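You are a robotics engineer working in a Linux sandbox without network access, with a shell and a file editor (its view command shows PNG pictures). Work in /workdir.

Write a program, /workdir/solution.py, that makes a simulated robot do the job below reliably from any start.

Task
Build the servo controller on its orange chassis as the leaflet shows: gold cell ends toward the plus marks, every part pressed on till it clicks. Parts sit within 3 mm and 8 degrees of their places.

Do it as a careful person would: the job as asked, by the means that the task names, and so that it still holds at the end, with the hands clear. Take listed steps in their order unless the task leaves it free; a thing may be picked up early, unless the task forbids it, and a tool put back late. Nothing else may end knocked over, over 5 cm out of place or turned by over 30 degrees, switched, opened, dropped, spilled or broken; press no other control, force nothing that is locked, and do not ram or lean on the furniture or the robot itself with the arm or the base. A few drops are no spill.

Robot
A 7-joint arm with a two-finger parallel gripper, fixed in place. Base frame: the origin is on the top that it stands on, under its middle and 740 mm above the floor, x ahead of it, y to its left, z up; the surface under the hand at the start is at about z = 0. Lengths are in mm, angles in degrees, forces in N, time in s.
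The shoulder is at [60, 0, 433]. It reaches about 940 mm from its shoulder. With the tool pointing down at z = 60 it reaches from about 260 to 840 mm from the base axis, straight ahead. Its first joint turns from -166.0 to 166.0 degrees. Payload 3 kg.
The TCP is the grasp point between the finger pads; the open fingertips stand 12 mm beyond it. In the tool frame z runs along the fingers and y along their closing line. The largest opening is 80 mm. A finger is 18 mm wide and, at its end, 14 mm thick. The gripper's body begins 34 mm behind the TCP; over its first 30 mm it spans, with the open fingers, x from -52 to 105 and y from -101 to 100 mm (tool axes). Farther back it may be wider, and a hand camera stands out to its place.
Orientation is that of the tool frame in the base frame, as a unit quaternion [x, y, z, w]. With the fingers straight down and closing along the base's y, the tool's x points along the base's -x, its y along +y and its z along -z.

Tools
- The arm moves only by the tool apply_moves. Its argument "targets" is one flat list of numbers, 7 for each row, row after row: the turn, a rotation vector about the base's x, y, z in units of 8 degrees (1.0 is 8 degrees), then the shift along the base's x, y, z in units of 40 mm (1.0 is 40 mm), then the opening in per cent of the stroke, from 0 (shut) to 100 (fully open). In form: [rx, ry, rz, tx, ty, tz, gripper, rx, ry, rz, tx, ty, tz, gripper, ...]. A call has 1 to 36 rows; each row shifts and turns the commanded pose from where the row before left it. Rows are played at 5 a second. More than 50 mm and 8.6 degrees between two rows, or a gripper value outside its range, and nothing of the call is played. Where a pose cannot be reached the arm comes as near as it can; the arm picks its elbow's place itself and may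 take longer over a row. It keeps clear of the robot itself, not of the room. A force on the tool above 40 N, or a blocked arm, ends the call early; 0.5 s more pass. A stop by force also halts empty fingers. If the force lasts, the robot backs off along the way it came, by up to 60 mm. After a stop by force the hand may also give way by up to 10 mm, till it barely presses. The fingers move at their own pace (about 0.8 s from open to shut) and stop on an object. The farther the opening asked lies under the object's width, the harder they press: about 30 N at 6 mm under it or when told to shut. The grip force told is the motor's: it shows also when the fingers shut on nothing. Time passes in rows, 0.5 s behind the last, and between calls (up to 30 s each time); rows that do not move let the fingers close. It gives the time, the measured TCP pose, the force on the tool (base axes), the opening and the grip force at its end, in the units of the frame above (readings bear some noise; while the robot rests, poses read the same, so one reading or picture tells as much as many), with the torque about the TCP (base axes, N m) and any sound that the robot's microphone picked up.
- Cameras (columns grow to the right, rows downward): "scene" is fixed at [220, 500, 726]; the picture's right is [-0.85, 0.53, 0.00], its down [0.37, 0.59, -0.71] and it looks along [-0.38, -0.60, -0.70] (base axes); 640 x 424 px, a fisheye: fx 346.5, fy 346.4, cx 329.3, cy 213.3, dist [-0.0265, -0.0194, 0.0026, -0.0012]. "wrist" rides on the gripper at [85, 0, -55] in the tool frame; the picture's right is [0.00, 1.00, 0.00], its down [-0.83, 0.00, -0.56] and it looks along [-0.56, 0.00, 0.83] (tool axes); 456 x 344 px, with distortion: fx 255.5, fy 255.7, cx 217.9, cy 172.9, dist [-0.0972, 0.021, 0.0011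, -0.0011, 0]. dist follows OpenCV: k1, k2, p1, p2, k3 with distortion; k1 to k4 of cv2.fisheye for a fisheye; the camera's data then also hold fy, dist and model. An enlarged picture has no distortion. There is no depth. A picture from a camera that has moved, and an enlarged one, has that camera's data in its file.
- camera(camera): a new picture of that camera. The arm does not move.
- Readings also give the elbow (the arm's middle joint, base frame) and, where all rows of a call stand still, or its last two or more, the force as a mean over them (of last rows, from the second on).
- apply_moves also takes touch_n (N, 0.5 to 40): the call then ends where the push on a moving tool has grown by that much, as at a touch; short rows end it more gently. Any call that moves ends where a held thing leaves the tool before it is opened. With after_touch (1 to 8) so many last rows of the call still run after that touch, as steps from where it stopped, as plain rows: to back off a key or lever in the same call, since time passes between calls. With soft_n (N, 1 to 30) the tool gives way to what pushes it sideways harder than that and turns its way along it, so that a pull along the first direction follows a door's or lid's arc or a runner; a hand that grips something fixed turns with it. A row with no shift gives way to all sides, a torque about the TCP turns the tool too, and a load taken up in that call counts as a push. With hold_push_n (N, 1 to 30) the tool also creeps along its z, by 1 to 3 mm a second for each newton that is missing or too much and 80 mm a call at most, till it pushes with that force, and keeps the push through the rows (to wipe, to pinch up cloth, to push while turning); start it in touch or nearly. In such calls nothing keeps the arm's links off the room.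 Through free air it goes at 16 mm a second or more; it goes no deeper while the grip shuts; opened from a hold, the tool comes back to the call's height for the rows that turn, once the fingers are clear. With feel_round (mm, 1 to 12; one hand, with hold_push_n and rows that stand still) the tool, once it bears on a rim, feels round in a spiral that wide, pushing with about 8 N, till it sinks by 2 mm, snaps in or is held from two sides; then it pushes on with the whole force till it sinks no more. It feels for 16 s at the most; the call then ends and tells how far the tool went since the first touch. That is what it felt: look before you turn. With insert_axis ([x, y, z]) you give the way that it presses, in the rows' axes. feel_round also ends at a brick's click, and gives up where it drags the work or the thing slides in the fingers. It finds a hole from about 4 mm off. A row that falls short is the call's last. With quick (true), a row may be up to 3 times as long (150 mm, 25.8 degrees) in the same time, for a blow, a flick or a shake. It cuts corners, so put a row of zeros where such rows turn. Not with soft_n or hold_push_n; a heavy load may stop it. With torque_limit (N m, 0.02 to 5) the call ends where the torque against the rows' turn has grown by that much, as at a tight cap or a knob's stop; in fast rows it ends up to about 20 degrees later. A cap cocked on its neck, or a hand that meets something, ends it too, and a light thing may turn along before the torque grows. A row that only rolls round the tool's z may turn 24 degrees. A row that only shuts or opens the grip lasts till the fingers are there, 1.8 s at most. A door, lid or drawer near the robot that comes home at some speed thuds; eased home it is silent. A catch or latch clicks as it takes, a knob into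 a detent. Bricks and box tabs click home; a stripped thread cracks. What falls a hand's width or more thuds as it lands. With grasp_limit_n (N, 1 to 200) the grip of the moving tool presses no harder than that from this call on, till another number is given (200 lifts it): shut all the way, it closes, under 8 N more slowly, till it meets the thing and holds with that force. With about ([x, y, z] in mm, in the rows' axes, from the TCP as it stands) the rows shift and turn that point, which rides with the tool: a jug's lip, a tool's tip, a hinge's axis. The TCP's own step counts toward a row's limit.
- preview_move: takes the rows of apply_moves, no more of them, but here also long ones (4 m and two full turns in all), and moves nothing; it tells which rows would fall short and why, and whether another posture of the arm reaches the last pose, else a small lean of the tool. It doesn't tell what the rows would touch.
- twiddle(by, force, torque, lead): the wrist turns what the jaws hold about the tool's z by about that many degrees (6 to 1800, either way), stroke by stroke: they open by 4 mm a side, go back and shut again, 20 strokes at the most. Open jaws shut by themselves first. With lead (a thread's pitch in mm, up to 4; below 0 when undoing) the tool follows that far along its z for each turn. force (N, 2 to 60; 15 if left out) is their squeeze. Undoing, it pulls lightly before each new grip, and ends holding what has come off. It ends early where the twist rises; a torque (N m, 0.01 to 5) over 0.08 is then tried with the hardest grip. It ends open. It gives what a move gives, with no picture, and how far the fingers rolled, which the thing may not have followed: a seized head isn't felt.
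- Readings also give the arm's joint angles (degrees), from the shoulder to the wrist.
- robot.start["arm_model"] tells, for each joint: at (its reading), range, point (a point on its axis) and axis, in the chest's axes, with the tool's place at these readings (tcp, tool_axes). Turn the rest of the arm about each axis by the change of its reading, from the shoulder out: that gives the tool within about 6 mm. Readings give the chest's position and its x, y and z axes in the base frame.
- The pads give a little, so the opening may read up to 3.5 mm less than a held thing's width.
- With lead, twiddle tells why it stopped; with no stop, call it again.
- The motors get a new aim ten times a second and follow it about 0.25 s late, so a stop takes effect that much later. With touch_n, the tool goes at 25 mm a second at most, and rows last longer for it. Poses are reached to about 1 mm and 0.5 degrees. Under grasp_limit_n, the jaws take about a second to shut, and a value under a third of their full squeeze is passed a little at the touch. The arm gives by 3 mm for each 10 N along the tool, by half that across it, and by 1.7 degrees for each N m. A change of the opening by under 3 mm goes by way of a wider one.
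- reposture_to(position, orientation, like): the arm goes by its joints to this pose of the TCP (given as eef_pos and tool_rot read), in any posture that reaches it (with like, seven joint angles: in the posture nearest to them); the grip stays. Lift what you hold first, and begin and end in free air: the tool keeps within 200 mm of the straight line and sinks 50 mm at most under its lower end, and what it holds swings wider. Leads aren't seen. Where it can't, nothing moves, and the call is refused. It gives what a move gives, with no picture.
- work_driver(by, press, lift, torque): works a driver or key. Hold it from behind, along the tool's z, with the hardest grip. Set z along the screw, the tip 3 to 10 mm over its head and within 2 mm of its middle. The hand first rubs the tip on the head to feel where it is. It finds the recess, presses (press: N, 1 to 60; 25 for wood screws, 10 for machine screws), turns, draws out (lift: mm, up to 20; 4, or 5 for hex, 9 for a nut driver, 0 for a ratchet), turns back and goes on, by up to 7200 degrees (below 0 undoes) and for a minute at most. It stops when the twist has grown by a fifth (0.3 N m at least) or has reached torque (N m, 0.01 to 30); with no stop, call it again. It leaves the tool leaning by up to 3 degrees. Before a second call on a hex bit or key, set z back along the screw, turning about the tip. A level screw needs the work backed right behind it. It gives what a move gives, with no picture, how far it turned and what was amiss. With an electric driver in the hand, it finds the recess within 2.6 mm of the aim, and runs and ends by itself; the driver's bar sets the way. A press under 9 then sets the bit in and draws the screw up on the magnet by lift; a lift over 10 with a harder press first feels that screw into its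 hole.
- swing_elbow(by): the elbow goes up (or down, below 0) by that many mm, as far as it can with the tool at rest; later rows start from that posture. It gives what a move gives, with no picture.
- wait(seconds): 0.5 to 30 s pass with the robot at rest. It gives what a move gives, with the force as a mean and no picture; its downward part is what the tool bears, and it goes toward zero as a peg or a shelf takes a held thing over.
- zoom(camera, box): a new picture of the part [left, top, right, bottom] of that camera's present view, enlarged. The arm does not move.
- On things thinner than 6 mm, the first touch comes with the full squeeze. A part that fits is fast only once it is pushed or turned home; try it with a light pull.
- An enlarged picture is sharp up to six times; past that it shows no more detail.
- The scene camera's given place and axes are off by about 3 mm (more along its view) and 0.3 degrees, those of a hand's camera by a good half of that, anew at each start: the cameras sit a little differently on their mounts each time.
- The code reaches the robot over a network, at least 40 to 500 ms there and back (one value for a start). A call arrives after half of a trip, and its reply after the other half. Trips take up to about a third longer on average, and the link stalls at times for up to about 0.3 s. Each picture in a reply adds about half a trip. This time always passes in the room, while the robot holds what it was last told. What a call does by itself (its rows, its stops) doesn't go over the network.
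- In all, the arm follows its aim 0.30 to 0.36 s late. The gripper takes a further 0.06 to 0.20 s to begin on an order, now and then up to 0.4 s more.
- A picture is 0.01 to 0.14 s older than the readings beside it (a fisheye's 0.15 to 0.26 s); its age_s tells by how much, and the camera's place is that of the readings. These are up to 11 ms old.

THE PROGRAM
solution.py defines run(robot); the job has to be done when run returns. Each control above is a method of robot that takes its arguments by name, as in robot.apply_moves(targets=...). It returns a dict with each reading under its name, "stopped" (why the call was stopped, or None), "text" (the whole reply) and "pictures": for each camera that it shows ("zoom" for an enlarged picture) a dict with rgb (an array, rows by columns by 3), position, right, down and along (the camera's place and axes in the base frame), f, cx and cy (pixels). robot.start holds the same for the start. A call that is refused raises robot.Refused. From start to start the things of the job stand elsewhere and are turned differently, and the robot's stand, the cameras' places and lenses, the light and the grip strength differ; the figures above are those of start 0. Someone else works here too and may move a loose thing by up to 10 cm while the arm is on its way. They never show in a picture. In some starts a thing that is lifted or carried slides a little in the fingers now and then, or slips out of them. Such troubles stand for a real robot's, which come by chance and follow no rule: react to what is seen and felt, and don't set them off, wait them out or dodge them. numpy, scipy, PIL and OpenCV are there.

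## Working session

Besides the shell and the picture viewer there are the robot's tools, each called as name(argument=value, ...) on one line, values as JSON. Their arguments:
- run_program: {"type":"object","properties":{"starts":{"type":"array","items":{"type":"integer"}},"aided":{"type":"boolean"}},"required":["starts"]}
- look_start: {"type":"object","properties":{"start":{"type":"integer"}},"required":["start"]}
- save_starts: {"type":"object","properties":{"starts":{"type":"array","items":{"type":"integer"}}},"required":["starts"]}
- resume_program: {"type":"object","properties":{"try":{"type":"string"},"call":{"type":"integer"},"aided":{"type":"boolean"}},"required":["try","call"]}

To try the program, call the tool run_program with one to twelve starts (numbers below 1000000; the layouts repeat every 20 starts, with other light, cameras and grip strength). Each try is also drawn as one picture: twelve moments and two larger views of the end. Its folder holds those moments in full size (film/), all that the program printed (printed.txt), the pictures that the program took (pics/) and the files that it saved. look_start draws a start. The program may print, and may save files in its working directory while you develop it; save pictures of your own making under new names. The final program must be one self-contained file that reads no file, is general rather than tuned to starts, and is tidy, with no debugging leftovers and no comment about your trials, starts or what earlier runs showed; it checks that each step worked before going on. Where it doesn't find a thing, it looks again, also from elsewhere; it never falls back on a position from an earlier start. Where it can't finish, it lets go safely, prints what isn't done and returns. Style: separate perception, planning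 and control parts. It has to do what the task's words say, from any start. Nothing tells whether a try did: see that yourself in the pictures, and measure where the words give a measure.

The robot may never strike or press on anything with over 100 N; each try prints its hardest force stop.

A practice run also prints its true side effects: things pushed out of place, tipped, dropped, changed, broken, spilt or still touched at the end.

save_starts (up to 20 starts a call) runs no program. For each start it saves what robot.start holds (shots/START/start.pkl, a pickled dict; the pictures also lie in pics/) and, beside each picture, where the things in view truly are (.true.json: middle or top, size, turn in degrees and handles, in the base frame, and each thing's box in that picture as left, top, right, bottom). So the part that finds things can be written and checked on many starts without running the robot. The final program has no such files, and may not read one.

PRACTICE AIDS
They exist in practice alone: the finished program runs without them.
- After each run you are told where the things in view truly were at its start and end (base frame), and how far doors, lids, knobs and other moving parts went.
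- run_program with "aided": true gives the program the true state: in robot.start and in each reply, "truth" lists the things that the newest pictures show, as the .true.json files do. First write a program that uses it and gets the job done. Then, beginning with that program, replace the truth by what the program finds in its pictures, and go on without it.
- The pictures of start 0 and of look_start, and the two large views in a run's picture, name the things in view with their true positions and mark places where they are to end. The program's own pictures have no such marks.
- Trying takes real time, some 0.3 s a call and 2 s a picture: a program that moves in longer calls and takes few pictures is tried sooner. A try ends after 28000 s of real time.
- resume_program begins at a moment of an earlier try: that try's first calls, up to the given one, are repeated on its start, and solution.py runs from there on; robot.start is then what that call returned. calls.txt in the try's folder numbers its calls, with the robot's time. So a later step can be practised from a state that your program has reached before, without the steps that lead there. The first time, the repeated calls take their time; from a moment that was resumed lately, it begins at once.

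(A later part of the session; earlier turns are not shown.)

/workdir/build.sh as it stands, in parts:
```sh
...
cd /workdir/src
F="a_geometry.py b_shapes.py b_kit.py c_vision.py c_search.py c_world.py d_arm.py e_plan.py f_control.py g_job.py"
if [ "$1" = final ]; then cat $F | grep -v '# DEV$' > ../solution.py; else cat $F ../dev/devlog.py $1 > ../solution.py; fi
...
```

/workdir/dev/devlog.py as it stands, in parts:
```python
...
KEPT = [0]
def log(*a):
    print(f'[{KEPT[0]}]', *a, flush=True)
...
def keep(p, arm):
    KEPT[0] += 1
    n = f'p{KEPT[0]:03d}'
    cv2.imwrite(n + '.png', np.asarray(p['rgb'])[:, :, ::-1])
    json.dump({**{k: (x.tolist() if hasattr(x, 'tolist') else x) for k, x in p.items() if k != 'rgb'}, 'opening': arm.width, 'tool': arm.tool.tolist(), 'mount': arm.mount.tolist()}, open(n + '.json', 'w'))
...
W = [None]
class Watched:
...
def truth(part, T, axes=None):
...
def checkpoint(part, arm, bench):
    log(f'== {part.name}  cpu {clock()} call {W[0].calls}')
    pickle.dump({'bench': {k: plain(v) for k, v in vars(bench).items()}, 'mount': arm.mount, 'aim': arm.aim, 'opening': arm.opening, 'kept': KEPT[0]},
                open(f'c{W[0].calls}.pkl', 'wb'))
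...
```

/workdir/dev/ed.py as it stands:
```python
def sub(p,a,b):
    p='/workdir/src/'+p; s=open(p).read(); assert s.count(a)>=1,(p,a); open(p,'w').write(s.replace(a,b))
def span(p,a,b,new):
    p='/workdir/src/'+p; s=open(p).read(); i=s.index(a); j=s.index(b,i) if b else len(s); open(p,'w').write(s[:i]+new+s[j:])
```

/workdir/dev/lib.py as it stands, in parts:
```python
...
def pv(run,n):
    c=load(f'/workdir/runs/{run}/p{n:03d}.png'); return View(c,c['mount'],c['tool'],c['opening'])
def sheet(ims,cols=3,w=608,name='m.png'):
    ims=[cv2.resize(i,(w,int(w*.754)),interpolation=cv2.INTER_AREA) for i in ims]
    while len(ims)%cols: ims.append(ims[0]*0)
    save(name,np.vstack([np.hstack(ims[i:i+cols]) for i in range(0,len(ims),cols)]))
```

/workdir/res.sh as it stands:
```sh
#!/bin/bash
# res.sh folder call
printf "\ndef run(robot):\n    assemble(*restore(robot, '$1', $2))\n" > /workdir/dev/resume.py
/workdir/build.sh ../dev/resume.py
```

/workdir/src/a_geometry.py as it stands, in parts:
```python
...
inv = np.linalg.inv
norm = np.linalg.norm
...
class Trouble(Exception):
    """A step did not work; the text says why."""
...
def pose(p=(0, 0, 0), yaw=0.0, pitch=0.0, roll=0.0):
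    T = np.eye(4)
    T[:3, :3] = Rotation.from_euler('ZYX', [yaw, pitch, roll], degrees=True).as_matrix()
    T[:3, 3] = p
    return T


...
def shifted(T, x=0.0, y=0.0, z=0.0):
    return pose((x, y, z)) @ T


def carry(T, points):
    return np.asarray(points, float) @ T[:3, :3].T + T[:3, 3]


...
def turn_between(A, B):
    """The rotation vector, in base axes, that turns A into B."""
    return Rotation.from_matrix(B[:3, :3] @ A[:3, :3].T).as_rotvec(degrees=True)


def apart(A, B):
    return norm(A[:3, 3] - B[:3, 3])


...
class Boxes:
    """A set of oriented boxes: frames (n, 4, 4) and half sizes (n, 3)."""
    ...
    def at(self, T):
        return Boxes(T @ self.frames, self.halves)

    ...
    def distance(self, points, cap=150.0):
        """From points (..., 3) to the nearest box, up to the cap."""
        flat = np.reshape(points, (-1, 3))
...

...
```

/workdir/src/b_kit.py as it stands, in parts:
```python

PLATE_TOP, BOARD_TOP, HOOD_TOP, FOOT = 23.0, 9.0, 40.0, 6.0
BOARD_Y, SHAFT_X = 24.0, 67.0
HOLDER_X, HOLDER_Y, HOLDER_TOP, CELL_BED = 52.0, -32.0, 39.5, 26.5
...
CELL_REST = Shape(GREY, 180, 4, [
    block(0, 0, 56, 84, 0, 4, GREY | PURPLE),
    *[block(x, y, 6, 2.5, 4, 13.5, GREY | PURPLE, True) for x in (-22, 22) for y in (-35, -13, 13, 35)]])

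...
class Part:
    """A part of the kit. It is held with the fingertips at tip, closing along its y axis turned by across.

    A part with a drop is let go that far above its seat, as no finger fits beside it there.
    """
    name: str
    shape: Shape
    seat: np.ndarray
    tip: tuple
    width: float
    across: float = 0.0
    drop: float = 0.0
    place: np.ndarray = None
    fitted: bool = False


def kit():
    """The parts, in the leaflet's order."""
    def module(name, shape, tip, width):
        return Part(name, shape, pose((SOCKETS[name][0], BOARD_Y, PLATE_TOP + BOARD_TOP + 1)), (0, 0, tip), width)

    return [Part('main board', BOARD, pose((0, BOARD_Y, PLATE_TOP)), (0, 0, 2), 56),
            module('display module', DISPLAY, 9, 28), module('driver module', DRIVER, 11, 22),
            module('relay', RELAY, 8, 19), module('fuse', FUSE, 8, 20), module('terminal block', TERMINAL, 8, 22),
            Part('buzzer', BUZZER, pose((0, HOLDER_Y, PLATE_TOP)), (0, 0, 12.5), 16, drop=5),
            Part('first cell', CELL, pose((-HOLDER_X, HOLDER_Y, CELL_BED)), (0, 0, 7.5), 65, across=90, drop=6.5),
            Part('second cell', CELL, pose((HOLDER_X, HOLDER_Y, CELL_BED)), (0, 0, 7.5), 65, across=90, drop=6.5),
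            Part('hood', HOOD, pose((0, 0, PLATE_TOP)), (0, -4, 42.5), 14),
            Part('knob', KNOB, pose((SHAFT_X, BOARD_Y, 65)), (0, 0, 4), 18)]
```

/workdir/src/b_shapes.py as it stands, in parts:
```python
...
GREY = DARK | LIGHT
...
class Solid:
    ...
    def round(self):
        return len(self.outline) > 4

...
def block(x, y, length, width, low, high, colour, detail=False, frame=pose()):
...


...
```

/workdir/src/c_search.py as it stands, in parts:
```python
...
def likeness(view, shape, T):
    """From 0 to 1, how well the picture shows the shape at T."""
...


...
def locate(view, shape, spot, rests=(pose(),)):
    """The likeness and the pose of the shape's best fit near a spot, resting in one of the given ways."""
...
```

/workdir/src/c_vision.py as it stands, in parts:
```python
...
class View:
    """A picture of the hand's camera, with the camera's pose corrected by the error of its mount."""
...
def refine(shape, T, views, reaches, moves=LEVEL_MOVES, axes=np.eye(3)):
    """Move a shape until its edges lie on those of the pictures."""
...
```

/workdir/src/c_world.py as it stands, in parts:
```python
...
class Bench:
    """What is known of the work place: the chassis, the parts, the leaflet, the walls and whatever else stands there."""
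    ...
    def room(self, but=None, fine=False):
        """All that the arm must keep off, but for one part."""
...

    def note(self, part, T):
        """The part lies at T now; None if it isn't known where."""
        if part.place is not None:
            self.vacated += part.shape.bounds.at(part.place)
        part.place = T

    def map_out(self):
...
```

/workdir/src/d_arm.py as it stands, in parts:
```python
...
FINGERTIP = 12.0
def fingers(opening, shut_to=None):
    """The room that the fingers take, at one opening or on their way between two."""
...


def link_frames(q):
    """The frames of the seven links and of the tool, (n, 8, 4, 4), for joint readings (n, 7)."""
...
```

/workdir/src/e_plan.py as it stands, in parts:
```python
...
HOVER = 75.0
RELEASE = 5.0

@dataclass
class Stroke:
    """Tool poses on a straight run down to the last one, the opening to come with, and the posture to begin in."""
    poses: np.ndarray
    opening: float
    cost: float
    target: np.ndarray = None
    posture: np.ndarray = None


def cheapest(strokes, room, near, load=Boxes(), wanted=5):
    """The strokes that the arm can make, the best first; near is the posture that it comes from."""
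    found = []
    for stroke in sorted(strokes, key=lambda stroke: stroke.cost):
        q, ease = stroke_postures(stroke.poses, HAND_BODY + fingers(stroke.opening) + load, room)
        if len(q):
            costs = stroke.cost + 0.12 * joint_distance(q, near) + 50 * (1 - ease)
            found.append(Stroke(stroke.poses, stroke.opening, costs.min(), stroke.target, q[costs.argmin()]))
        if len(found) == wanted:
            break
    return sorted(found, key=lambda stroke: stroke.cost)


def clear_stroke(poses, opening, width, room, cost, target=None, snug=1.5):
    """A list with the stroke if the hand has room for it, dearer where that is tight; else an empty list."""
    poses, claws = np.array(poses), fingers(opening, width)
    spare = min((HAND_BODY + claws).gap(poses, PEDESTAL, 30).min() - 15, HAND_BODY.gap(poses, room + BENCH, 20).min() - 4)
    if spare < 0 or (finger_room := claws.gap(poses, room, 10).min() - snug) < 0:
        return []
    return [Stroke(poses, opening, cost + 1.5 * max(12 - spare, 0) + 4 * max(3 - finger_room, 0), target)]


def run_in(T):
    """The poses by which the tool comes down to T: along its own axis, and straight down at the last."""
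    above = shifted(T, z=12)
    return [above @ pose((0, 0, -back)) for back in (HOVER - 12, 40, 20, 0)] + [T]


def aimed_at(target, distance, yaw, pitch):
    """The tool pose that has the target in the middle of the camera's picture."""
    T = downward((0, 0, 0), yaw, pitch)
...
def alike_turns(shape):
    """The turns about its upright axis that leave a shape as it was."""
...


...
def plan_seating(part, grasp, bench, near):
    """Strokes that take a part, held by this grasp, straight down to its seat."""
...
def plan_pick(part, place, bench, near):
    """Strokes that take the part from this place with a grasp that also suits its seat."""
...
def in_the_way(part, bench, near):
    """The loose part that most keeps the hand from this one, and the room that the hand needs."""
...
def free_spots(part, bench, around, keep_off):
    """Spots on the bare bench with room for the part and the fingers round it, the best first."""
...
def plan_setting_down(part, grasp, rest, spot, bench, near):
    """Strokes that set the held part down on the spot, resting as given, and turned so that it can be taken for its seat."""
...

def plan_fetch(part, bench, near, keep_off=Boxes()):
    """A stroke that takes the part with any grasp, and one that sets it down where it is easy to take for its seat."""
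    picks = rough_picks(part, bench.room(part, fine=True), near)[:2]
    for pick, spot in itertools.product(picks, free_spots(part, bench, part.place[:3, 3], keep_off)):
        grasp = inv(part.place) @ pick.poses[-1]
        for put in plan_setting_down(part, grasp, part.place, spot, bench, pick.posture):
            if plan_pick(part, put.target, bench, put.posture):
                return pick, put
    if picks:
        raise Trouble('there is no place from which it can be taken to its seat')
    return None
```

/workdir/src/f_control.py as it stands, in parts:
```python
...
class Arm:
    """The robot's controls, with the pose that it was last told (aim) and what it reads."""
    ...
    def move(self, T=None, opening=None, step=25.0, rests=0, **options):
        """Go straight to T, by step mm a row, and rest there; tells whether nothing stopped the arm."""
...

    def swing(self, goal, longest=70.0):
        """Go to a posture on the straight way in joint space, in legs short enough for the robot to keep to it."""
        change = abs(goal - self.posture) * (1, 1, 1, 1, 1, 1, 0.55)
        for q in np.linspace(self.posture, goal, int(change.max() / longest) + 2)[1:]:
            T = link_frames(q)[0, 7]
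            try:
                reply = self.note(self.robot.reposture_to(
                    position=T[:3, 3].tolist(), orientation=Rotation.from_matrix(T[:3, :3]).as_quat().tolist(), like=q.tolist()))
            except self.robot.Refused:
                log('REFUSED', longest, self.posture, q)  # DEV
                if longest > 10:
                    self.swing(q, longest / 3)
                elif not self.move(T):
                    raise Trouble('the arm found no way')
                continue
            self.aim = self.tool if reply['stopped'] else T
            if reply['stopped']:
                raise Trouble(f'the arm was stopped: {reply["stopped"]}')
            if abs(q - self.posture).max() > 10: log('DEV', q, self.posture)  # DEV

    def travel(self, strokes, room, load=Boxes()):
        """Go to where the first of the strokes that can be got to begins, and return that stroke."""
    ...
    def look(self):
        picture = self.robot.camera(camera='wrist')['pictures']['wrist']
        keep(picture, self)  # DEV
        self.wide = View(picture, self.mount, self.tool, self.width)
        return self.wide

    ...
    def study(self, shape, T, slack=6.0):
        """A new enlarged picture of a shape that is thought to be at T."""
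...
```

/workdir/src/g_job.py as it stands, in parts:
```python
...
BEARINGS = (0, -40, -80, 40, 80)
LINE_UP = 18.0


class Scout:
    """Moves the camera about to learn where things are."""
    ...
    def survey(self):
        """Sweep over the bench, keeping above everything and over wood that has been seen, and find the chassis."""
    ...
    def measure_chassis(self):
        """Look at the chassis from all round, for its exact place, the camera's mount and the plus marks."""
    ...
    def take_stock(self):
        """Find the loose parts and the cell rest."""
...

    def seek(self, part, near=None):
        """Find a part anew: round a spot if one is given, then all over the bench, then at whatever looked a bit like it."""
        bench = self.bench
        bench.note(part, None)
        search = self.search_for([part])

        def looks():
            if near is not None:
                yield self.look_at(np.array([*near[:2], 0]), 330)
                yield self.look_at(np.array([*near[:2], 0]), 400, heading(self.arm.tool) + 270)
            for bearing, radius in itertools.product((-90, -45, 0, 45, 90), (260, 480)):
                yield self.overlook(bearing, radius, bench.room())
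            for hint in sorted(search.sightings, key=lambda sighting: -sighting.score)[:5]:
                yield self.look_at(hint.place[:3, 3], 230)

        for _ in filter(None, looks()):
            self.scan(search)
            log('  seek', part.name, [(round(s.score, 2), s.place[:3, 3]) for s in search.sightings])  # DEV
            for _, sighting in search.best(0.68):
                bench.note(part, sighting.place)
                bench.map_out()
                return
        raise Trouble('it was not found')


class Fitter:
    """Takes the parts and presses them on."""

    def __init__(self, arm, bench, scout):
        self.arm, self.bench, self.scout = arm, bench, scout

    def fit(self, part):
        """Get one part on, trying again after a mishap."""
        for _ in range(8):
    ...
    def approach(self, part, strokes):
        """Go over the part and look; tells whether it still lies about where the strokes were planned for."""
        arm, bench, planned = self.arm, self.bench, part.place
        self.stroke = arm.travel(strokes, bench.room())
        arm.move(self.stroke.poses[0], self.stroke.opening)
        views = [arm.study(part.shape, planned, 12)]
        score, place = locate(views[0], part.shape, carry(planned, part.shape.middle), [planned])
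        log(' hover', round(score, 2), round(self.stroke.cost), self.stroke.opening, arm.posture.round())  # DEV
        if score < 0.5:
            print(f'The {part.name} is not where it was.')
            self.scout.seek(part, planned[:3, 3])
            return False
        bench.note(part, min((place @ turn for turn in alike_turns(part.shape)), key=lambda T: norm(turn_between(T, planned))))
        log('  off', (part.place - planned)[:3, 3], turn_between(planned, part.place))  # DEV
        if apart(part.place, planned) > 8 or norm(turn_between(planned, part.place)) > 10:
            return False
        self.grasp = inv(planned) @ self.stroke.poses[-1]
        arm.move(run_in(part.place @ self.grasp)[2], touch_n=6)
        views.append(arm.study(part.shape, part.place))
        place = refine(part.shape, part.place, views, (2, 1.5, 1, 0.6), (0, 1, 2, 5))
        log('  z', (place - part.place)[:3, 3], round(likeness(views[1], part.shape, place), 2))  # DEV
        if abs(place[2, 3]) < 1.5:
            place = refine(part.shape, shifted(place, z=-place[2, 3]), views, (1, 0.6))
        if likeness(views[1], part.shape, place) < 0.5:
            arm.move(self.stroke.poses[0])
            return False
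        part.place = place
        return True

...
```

```bash
cd /workdir/dev && python - <<'EOF'
from ed import *
sub('b_kit.py','(0, 0, 7.5), 65, across=90, drop=6.5)','(0, 0, 8.5), 65, across=90, drop=7)')
sub('g_job.py','''        if abs(place[2, 3]) < 1.5:
            place = refine(part.shape, shifted(place, z=-place[2, 3]), views, (1, 0.6))
''','''        place = refine(part.shape, bench.settled(part.shape, place), views, (1.5, 1, 0.6))
''')
sub('c_world.py','''    def note(self, part, T):''','''    def settled(self, shape, T):
        """T, moved onto the bench or the cell rest if the shape's lowest point is that near it."""
        lowest, levels = carry(T, shape.corners)[:, 2].min(), [self.chassis[2, 3]]
        if self.cell_rest.distance(carry(T, shape.middle)) < 10:
            levels = [self.chassis[2, 3] + REST_TOP]
        return next((shifted(T, z=level - lowest) for level in levels if abs(level - lowest) < 4.5), T)

    def note(self, part, T):''')
sub('b_kit.py','PLATE_TOP, BOARD_TOP, HOOD_TOP, FOOT = 23.0, 9.0, 40.0, 6.0','PLATE_TOP, BOARD_TOP, HOOD_TOP, REST_TOP, FOOT = 23.0, 9.0, 40.0, 4.0, 6.0')
sub('b_kit.py','block(0, 0, 56, 84, 0, 4, GREY','block(0, 0, 56, 84, 0, REST_TOP, GREY')
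sub('b_kit.py','block(x, y, 6, 2.5, 4, 13.5','block(x, y, 6, 2.5, REST_TOP, 13.5')
EOF
cd ..; ./res.sh 019_start0 362
```

```text
(no output)
```

resume_program(try="019_start0", call=362, aided=true)

```text
start 0: the program ran to its end; ended at 626 s after 183 calls; force stops 0; side effects: none; picture: runs/020_start0/film.png
truly, at the start (base frame, mm): main board middle [319.0, 287.0, 26.0], turned -163.0 degrees; display module middle [423.0, 185.0, 9.0], turned 52.0 degrees; driver module middle [398.0, 69.0, 11.0], turned -120.0 degrees; relay middle [172.0, 147.0, 11.0], turned -2.0 degrees; fuse middle [424.0, 128.0, 10.0], turned 91.0 degrees; terminal block middle [243.0, 151.0, 10.0], turned 152.0 degrees; lithium cell middle [397.0, 7.0, 9.0], turned -137.0 degrees; lithium cell middle [374.0, -137.0, 9.0], turned 117.0 degrees; controller hood middle [369.0, -402.0, 29.0], turned 153.0 degrees; servo controller leaflet middle [586.0, -50.0, 133.0], turned -90.0 degrees; cell rest middle [195.0, -230.0, 7.0], turned -90.0 degrees
truly, at the end (base frame, mm): main board middle [294.0, -50.0, 49.0], turned -90.0 degrees; display module middle [294.0, 10.0, 42.0], turned 90.0 degrees; driver module middle [294.0, -21.0, 43.0], turned -90.0 degrees; relay middle [294.0, -47.0, 44.0], turned 90.0 degrees; fuse middle [294.0, -69.0, 43.0], turned 90.0 degrees; terminal block middle [294.0, -91.0, 43.0], turned 89.0 degrees; controller hood middle [270.0, -50.0, 52.0], turned -90.0 degrees; knob middle [294.0, -117.0, 74.0], turned 71.0 degrees; cell rest middle [195.0, -230.0, 7.0], turned -90.0 degrees; servo controller leaflet middle [586.0, -50.0, 133.0], turned -90.0 degrees
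truly, parts that move: lower arm link turns from -20 (shut) to 40 (open) degrees: 25 at the start, 25 to 25 on the way, 25 at the end; arm turret turns from -135 (shut) to 45 (open) degrees: -90 at the start, -90 to -90 on the way, -90 at the end
6. 148.  24.   6. 101.]
[204]   off [1.4 0.3 0. ] [ 0.   0.  -0.3]
[206]   z [-0.4 -0.4 -1. ] 0.94
[208]   shut 64.1 [-0.2  0.3  0.9] [-0.4  1.   0. ] [0.  0.  0.4] 0.96 T[-1.3  0.5 -0.6] yaw -0.6 tilt 0
[208]  seat 19 [-19.  17.   5. 161. 140.  -2.  26.]
[210]   hold 64.1 [-0.6  0.  -0.4] [ 0.   1.4 -0. ] 0.88 T[-1.7  0.5 -1. ] yaw -0.0 tilt 0
[212]   hold 64.1 [-1.5  0.   0.4] [ 0.  1. -0.] 0.95 T[-1.1  1.3 -1.4] yaw 0.1 tilt 0
[212]   let go [0.5 0.1 7.4] [ 0.4  0.7 -0.6]
[214]   sits [-0.2  2.3  6.4] [ 0.   0.  -0.4] 0.54 T[-0.5 -0.8  8.1] yaw 0.1 tilt 0
[214]     call 480 None stopped in row 12: the force on the tool changed by as much as was asked; the commanded pose now lie [0.  0.1 0.9]
[214]   touch [0.3 0.1 6.5] [0.  0.1 0.9] False
[214]   push [0.3 0.  6.4] [0.2 0.3 2.7] False
[214]   push [0.3 0.  6.4] [0.3 0.1 6.6] False
[214]   push [0.3 0.1 3.9] [0.2 0.4 5.5] False
[214]     call 484 snap None [ 0.9 -1.8  5.6]
[214]   push [-0.1  0.1  2.5] [ 0.9 -1.8  5.6] True
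[216]   sits [-0.4 -0.1  1.7] [ 0.   0.  -0.6] 0.85 T[-0.5 -0.8  2.1] yaw 0.1 tilt 2
[216] == hood  cpu 6 call 488
[218]  hover 0.77 56 29 [-17.  31. -28. 135.  76.  18.  94.]
[218]   off [ 0.7  0.  -0. ] [ 0.  0. -0.]
[220]   z [ 0.2  0.1 -0.9] 0.79
[222]   shut 13.5 [ 0.  -0.8 -0.3] [-0.5 -0.5 -0. ] [ 0.  0. -0.] 0.81 T[ 0.2  0.8 -0.5] yaw -0.0 tilt 0
[222]  seat 35 [-83.  30.  71. 161. 124. -20. -49.]
[224]   hold 13.5 [-0.5  0.  -0.6] [-1.6 -0.   0. ] 0.45 T[-0.4  0.8 -0.3] yaw 0.2 tilt 0
[226]   hold 13.5 [-0.9  0.  -0.4] [-1.5 -0.   0. ] 0.43 T[-0.5  0.9 -0.8] yaw 0.2 tilt 0
[226]   touch [-0.7  0.1  1.2] [-0.7 -0.5  0.3] False
[226]     call 513 snap None [-4.9 -0.5  4. ]
[226]   push [-1.6  0.   0.3] [-4.9 -0.5  4. ] True
[228]   sits [ 0.1 -0.5  0.2] [ 0.   0.  -0.1] 0.84 T[-0.7 -0.6  0.6] yaw 0.1 tilt 0
[228] == knob  cpu 7 call 518
[230]  hover 0.89 17 33 [-91.  37.  21. 130. 140. -20.  54.]
[230]   off [ 0.2 -1.   0. ] [0.  0.  0.8]
[232]   z [ 0.2  0.5 -0.7] 0.88
[234]   shut 17.0 [ 0.3 -0.2 -0. ] [0.7 0.3 0. ] [0. 0. 0.] 0.93 T[ 0.4 -0.1 -1.2] yaw 0.0 tilt 0
[234]  seat 12 [ -60.   19.   47.  155.  127.  -18. -143.]
[236]   hold 17.0 [ 0.9  0.  -1.3] [-0. -2.  0.] 0.76 T[ 1.2  0.2 -0.4] yaw -0.0 tilt 0
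[238]   hold 17.0 [ 1.2  0.  -0.6] [-0.   0.3 -0. ] 0.76 T[ 0.6  0.8 -1.2] yaw -0.0 tilt 0
[238]     call 540 snap None [ 1.4 -1.9  1.3]
[238]   touch [ 0.5 -0.6  0.2] [ 1.4 -1.9  1.3] True
[240]   sits [-0.2  0.1  0.3] [0.  0.  1.5] 0.78 T[-0.5 -0.6  1.2] yaw -0.0 tilt 0
```

```bash
cd /workdir; head -42 runs/020_start0/printed.txt | cut -c1-180; cd dev; python - <<'EOF'
from lib import *
sheet([pv('020_start0',n).rgb for n in (190,192,194,212,214,216,226,228,240)])
EOF
```

```text
[172] == first cell  cpu 0 call 362
[172]  fetch to [332.  175.9] lean 0
[174]  hover 0.91 9 33.00000000000006 [  11.   34.  -17.  134. -142.  -16.  -84.]
[174]   off [ 0.3 -0.   0. ] [ 0.   0.  -0.8]
[176]   z [-0.1 -0.   0.1] 0.88
[178]   shut 17.4 [-0.4  0.4  0.5] [-0.5 -0.1  0. ] [ 0.   0.  -1.2] 0.8 T[-1.2 -0.  -0.6] yaw 1.1 tilt 1
[180]   hold 17.4 [ 0.3  0.  -0.2] [ 0.4 -0.1  0. ] 0.8 T[-1.6 -0.2 -1.2] yaw 1.1 tilt 1
[180]     call 383 None stopped in row 10: the force on the tool changed by as much as was asked; the commanded pose now lie [-0.2 -0.1  0.4]
[182]  hover 0.94 39 80 [  47.   33.  -25.  141. -124.  -16.  -12.]
[182]   off [ 0.9 -0.5  0. ] [ 0.   0.  -0.5]
[184]   z [-0.1 -0.3 -0.1] 0.93
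[186]   shut 64.1 [-0.4 -0.4  0.6] [-0.1  0.7  0. ] [ 0.  0. -0.] 0.97 T[-0.   1.1 -0.5] yaw 0.6 tilt 0
[186] DEV [  19.2   20.1  -23.2  153.8 -134.   -10.8  -11. ] [  22.    19.5  -28.2  156.8 -122.3  -10.7  -25. ]
[186]  seat 33 [ -18.   16.    2.  165. -146.    1.  -50.]
[188]   hold 64.1 [ 0.5  0.  -0.5] [-0.   0.8 -0. ] 0.93 T[-0.2  1.6 -1.1] yaw 0.1 tilt 0
[190]   hold 64.1 [ 1.1  0.  -0.9] [-0.   0.7 -0. ] 0.96 T[-0.4  1.6 -0.4] yaw 0.2 tilt 0
[190]     call 408 None stopped in row 6: the force on the tool changed by as much as was asked; the commanded pose now lies [ 0.7  0.4 -0.5]
[190]   let go [-0.2 -0.2 11.9] [ 0.7  0.4 -0.5]
[192]   sits [-0.4  1.5  4.5] [ 0.   0.  -0.4] 0.56 T[-0.8 -0.8  8.1] yaw 0.1 tilt 1
[192]     call 415 None stopped in row 13: the force on the tool changed by as much as was asked; the commanded pose now lie [ 0.1 -0.9 -0.4]
[192]   touch [-0.2  0.6  7.1] [ 0.1 -0.9 -0.4] False
[192]   push [-0.2  0.6  6.6] [-0.1 -0.4  3. ] False
[192]   push [-0.2  0.6  6.6] [ 0.1 -0.6  6.1] False
[192]   push [0.2 0.4 4.1] [-0.6  0.8  5.4] False
[192]     call 419 snap None [-0.7 -1.   5.7]
[192]   push [-0.2  0.7  2.6] [-0.7 -1.   5.7] True
[194]   sits [-0.5  0.   1.8] [0.  0.  0.4] 0.88 T[-0.8 -0.8  2.1] yaw 0.1 tilt 0
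[194] == second cell  cpu 3 call 423
[194]  fetch to [ 404.  -232.1] lean 0
[196]  hover 0.84 23 26.000000000000057 [ -11.   35.  -22.  135. -133.  -17.  -11.]
[196]   off [ 0.1 -0.9  0. ] [0.  0.  0.2]
[198]   z [ 0.  -0.1  0.2] 0.77
[200]   shut 17.3 [-0.1 -0.1  0.4] [0.1 0.4 0. ] [ 0.   0.  -0.5] 0.7 T[-0.5  0.3 -0.6] yaw 0.7 tilt 1
[200] REFUSED 70.0 [  -9.8   35.2  -23.4  135.2 -131.3  -17.8  -13.5] [-32.6  32.2  -5.5 140.3 -88.4  -4.7  25.2]
[202]   hold 17.3 [-0.7  0.   1. ] [-0.4 -0.2  0. ] 0.61 T[-0.8 -0.4 -0.8] yaw 0.6 tilt 1
[202]     call 447 None stopped in row 10: the force on the tool changed by as much as was asked; the commanded pose now lie [0.3 0.4 0.9]
[204]  hover 0.93 39 80 [-23.  27.  -6. 148.  24.   6. 101.]
[204]   off [1.4 0.3 0. ] [ 0.   0.  -0.3]
[206]   z [-0.4 -0.4 -1. ] 0.94
[208]   shut 64.1 [-0.2  0.3  0.9] [-0.4  1.   0. ] [0.  0.  0.4] 0.96 T[-1.3  0.5 -0.6] yaw -0.6 tilt 0
[208]  seat 19 [-19.  17.   5. 161. 140.  -2.  26.]
[210]   hold 64.1 [-0.6  0.  -0.4] [ 0.   1.4 -0. ] 0.88 T[-1.7  0.5 -1. ] yaw -0.0 tilt 0
```

View /workdir/dev/m.png

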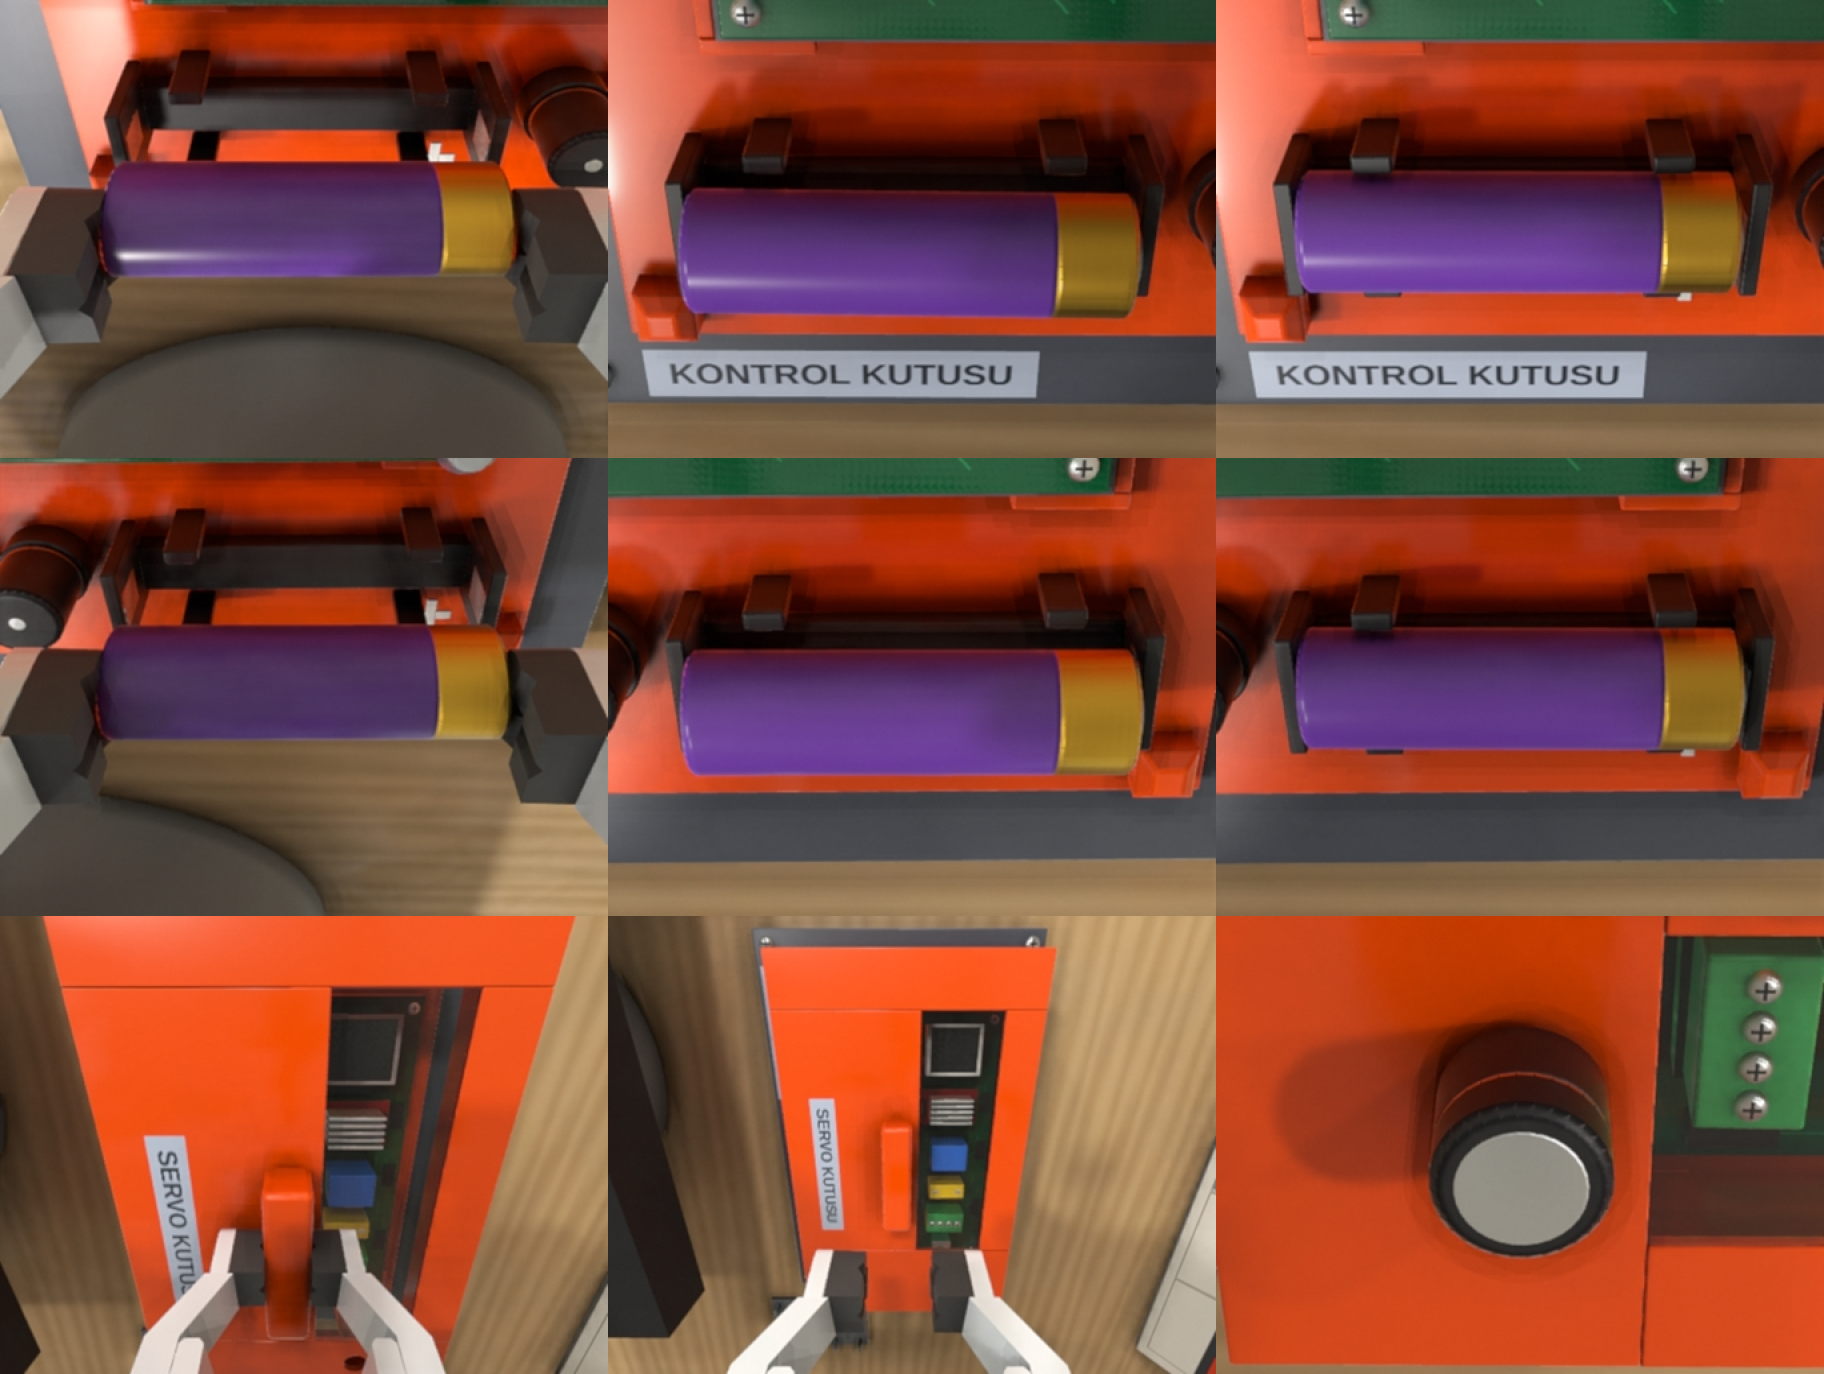

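```bash
cd /workdir/dev && python - <<'EOF'
from ed import *
sub('b_kit.py','pose((-HOLDER_X, HOLDER_Y, CELL_BED)), (0, 0, 8.5), 65, across=90, drop=7)','pose((-HOLDER_X, HOLDER_Y, CELL_BED + 1.5)), (0, 0, 8.5), 65, across=90, drop=6)')
sub('b_kit.py','pose((HOLDER_X, HOLDER_Y, CELL_BED)), (0, 0, 8.5), 65, across=90, drop=7)','pose((HOLDER_X, HOLDER_Y, CELL_BED + 1.5)), (0, 0, 8.5), 65, across=90, drop=6)')
span('g_job.py','class Fitter',None,'''@dataclass
class Hold:
    """A part in the fingers: the tool's pose in the part's frame, the opening, and a picture from when it was taken."""
    part: Part
    grasp: np.ndarray
    width: float
    picture: View

    @property
    def load(self):
        return self.part.shape.bounds.at(inv(self.grasp))


class Fitter:
    """Takes the parts and presses them on."""

    def __init__(self, arm, bench, scout):
        self.arm, self.bench, self.scout, self.hold = arm, bench, scout, None

    def fit(self, part):
        """Get one part on, trying again after a mishap."""
        for _ in range(TRIES):
            try:
                for lost in self.bench.parts:
                    if lost.place is None and (lost is part or lost.last_seen is not None):
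                        self.scout.seek(lost)
                picks = plan_pick(part, part.place, self.bench, self.arm.posture)
                if not picks:
                    self.fetch(part)
                elif self.take(part, picks):
                    return self.seat(part)
            except Trouble as trouble:
                print(f'Trouble with the {part.name}: {trouble}')
                self.recover()
        raise Trouble(f'the {part.name} would not go on')

    def recover(self):
        """Rise clear of the work, and set down what the fingers still hold."""
        arm = self.arm
        arm.move(rests=4)
        if self.hold and arm.width < self.hold.width - 4:
            print(f'The {self.hold.part.name} has slipped out of the fingers.')
            self.hold.part.last_seen, self.hold = arm.tool[:3, 3], None
            self.scout.dump()  # DEV
        arm.move(shifted(arm.aim, z=max(120 - arm.aim[2, 3], 0)), step=12)
        if self.hold:
            self.set_down(plan_parking(self.hold.part, self.hold.grasp, self.bench, arm.posture))

    def close_in(self, part, strokes):
        """Come down over the part, looking twice; returns the tool's pose for the grip, or None if the part has moved."""
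        arm, bench, planned = self.arm, self.bench, part.place
        stroke = arm.travel(strokes, bench.room())
        arm.go(stroke.poses[0], stroke.opening)
        views = [arm.study(part.shape, planned, 12)]
        score, place = locate(views[0], part.shape, carry(planned, part.shape.middle), [planned])
        log(' hover', round(score, 2), round(stroke.cost), round(stroke.opening), arm.posture.round(), truth(part, planned))  # DEV
        if score < 0.5:
            print(f'The {part.name} is not where it was.')
            return bench.note(part, None)
        bench.note(part, min((place @ turn for turn in alike_turns(part.shape)), key=lambda T: norm(turn_between(T, planned))))
        if apart(part.place, planned) > 8 or norm(turn_between(planned, part.place)) > 12:
            return None
        grasp = inv(planned) @ stroke.poses[-1]
        arm.go(run_in(part.place @ grasp)[2], touch_n=6)
        views.append(arm.study(part.shape, part.place))
        place = refine(part.shape, part.place, views, (2, 1.5, 1, 0.6), (0, 1, 2, 5))
        log('  z', (place - part.place)[:3, 3], round(likeness(views[1], part.shape, place), 2))  # DEV
        place = refine(part.shape, bench.settled(part.shape, place), views, (1.5, 1, 0.6))
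        if likeness(views[1], part.shape, place) < 0.5:
            arm.go(stroke.poses[0])
            return None
        part.place = min((place @ turn for turn in alike_turns(part.shape)), key=lambda T: norm(turn_between(T, planned)))
        return part.place @ grasp

    def take(self, part, strokes):
        """Go down to the part, grip it and lift it; tells whether it was still there to be taken."""
        arm, grip = self.arm, self.close_in(part, strokes)
        if grip is None:
            return False
        poses, opening = run_in(grip), arm.opening
        if not (arm.move(poses[-2], touch_n=6) and arm.move(grip, step=3, touch_n=4)):
            arm.move(poses[-2])
            arm.move(poses[0])
            raise Trouble('the fingers met something')
        arm.move(opening=0, rests=2)
        view = arm.study(part.shape, part.place)
        place = refine(part.shape, part.place, [view], (2, 1.5, 1, 0.6))
        log('  shut', arm.width, (arm.tool - arm.aim)[:3, 3], (place - part.place)[:3, 3], turn_between(part.place, place), round(likeness(view, part.shape, place), 2), truth(part, place, arm.tool))  # DEV
        if arm.width < 0.6 * part.shape.size.min() and arm.width < part.width - 4:
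            arm.move(opening=opening, rests=2)
            arm.move(poses[-2])
            arm.move(poses[0])
            raise Trouble('the fingers shut on nothing')
        self.hold = Hold(part, inv(place) @ arm.tool, arm.width, view)
        self.bench.note(part, None)
        arm.go(poses[-2], step=6)
        arm.go(poses[0])
        return True

    def check_hold(self):
        """Make sure that the part is still in the fingers as it was."""
        arm, hold = self.arm, self.hold
        if arm.width < hold.width - 4:
            raise Trouble('the fingers have shut')
        view = arm.study(hold.part.shape, arm.tool @ inv(hold.grasp))
        log('  hold', arm.width, truth(hold.part, arm.tool @ inv(hold.grasp), arm.tool))  # DEV
        keep_hold(hold, arm)  # DEV

    def set_down(self, strokes):
        """Set the held part down by one of these strokes."""
        arm, hold = self.arm, self.hold
        stroke = arm.travel(strokes, self.bench.room(), hold.load)
        self.check_hold()
        if arm.move(stroke.poses[-2], touch_n=3):
            arm.move(shifted(stroke.poses[-1], z=-3), step=1.5, touch_n=2.5)
        self.let_go(12)
        self.bench.note(hold.part, stroke.target)
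        arm.go(shifted(arm.aim, z=12))
        arm.go(stroke.poses[0])

    def let_go(self, by):
        if self.arm.width < self.hold.width - 4:
            raise Trouble('the fingers have shut')
        self.hold = None
        self.arm.move(opening=self.arm.width + by, rests=2)

    def fetch(self, part, keep_off=Boxes(), depth=2):
        """Move a part that cannot be taken for its seat as it lies to a spot where it can; or first one that is in its way."""
        plan = plan_fetch(part, self.bench, self.arm.posture, keep_off)
        if plan is None and not depth:
            raise Trouble('there is no room to take it')
        if plan is None:
            other, needed = in_the_way(part, self.bench, self.arm.posture)
            print(f'The {other.name} is in the way of the {part.name}.')
            return self.fetch(other, keep_off + needed, depth - 1)
        pick, put = plan
        log(' fetch to', put.target[:2, 3], 'lean', round(np.degrees(np.arccos(-0.99999 * pick.poses[-1][2, 2]))))  # DEV
        if self.take(part, [pick]):
            self.set_down([put])

    def seat(self, part):
        """Bring the held part to its seat and press it on."""
        arm, bench, hold = self.arm, self.bench, self.hold
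        stroke = arm.travel(plan_seating(part, hold.grasp, bench, arm.posture), bench.room(), hold.load)
        log(' seat', round(stroke.cost), arm.posture.round())  # DEV
        self.check_hold()
        arm.go(shifted(stroke.target @ hold.grasp, z=LINE_UP), touch_n=6)
        self.check_hold()
        goal, arm.snapped = stroke.target @ hold.grasp, False
        self.find_way_in(shifted(goal, z=part.drop))
        if not part.drop and not self.press(goal):
            raise Trouble('it did not click')
        self.let_go(RELEASE + 1)
        part.last_seen = stroke.target[:3, 3]
        arm.go(shifted(arm.aim, z=20), step=7)
        arm.go(shifted(goal, z=HOVER))
        self.inspect(part, stroke.target)
        if not arm.snapped:
            over = shifted(stroke.target, z=part.shape.corners[:, 2].max() + FINGERTIP)
            over[:3, :3] = goal[:3, :3]
            arm.go(shifted(over, z=20), opening=0)
            arm.move(over, step=1.5, touch_n=5)
            clicked = self.press(over)
            arm.go(shifted(goal, z=HOVER))
            arm.go(opening=60)
            self.inspect(part, stroke.target)
            if not clicked:
                raise Trouble('it did not click')
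        part.place, part.fitted = stroke.target, True

    def find_way_in(self, goal):
        """Lower the held part to the goal; where it stands on a rim, lift it a little and try beside that."""
        arm = self.arm
        for x, y in FEELERS:
            beside = goal @ pose((x, y, 0))
            if (x, y) != (0, 0):
                arm.go(shifted(arm.aim, z=3), step=3)
                arm.go(shifted(beside, z=arm.aim[2, 3] - beside[2, 3]), rests=1)
            arm.move(beside, step=1.5, touch_n=4)
            log('  touch', (x, y), (arm.tool - goal)[:3, 3], arm.force, arm.snapped)  # DEV
            if arm.width < self.hold.width - 4:
                raise Trouble('the fingers have shut')
            if arm.snapped or arm.tool[2, 3] < goal[2, 3] + 3:
                return
        raise Trouble('it found no way in')

    def inspect(self, part, seat):
        view = self.arm.study(part.shape, seat)
        place = refine(part.shape, seat, [view], (2, 1.5, 1, 0.6), (0, 1, 2, 5))
        log('  sits', (inv(seat) @ place)[:3, 3], turn_between(seat, place), round(likeness(view, part.shape, place), 2), truth(part, seat))  # DEV

    def press(self, goal):
        """Push on down until the part clicks, then ease off; tells whether it clicked."""
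        arm = self.arm
        while not arm.snapped and arm.force[2] < 20 and arm.aim[2, 3] > goal[2, 3] - 12:
            arm.move(shifted(arm.aim, z=-1.5), rests=2)
            log('  push', (arm.tool - goal)[:3, 3], arm.force, arm.snapped)  # DEV
        if arm.force[2] > 7:
            arm.move(shifted(arm.aim, z=0.3 * (arm.force[2] - 4)), rests=1)
        return arm.snapped


def assemble(arm, bench):
    fitter = Fitter(arm, bench, Scout(arm, bench))
    for part in bench.parts:
        if not part.fitted:
            checkpoint(part, arm, bench)  # DEV
            fitter.fit(part)


def run(robot):
    robot = Watched(robot)  # DEV
    arm = Arm(robot)
    bench = Bench(arm.tool[:2, 3], robot.start['pictures']['scene']['position'])
    scout = Scout(arm, bench)
    scout.survey()
    scout.measure_chassis()
    scout.take_stock()
    assemble(arm, bench)
''')
sub('g_job.py','LINE_UP = 18.0\n','''LINE_UP = 18.0
TRIES = 8
FEELERS = [(0, 0), (0, 1.3), (0, -1.3), (1.4, 0), (-1.4, 0), (2.8, 0), (-2.8, 0), (1.4, 1.3), (1.4, -1.3), (-1.4, 1.3), (-1.4, -1.3)]
''')
sub('g_job.py','''    def seek(self, part, near=None):
        """Find a part anew: round a spot if one is given, then all over the bench, then at whatever looked a bit like it."""
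        bench = self.bench
        bench.note(part, None)
''','''    def dump(self):  # DEV
        self.arm.look(); log('TRUTH', [t for t in (W[0].truth or []) if t['tilt'] > 5 or t['foot_top_z'][0] > 1])  # DEV
  # DEV
    def seek(self, part):
        """Find a part anew: round where it was last, then all over the bench, then at whatever looked a bit like it."""
        bench, near = self.bench, part.last_seen
''')
sub('b_kit.py','    fitted: bool = False\n','    last_seen: np.ndarray = None\n    fitted: bool = False\n')
sub('c_world.py','''            self.vacated += part.shape.bounds.at(part.place)
''','''            self.vacated += part.shape.bounds.at(part.place)
            part.last_seen = part.place[:3, 3]
''')
sub('f_control.py','''    def swing(''','''    def go(self, T=None, opening=None, **options):
        """A move that nothing should stop."""
        if not self.move(T, opening, **options):
            raise Trouble('the arm was stopped on its way')

    def swing(''')
sub('e_plan.py','def plan_fetch(','''def plan_parking(part, grasp, bench, near):
    """Strokes that set the held part down upright on some free spot."""
    for spot in free_spots(part, bench, link_frames(near)[0, 7, :3, 3] * (1, 1, 0), Boxes()):
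        strokes = plan_setting_down(part, grasp, pose(), spot, bench, near)
        if strokes:
            return sorted(strokes[:6], key=lambda put: not plan_pick(part, put.target, bench, put.posture))
    raise Trouble('there is no free spot for it')


def plan_fetch(''')
EOF
cat >> devlog.py <<'EOF'
def keep_hold(hold, arm):
    json.dump({'part': hold.part.name, 'grasp': hold.grasp.tolist(), 'ref': hold.picture.number, 'now': KEPT[0], 'truth': truth(hold.part, arm.tool @ inv(hold.grasp), arm.tool)}, open(f'h{KEPT[0]:03d}.json', 'w'))
EOF
python - <<'EOF'
from ed import *
sub('f_control.py','''        keep(picture, self)  # DEV
        return View(''','''        keep(picture, self); View.number = None; view = View(picture, self.mount, self.tool, self.width); view.number = KEPT[0]; return view  # DEV
        return View(''')
EOF
cd ..; ./build.sh
```

```text
(no output)
```

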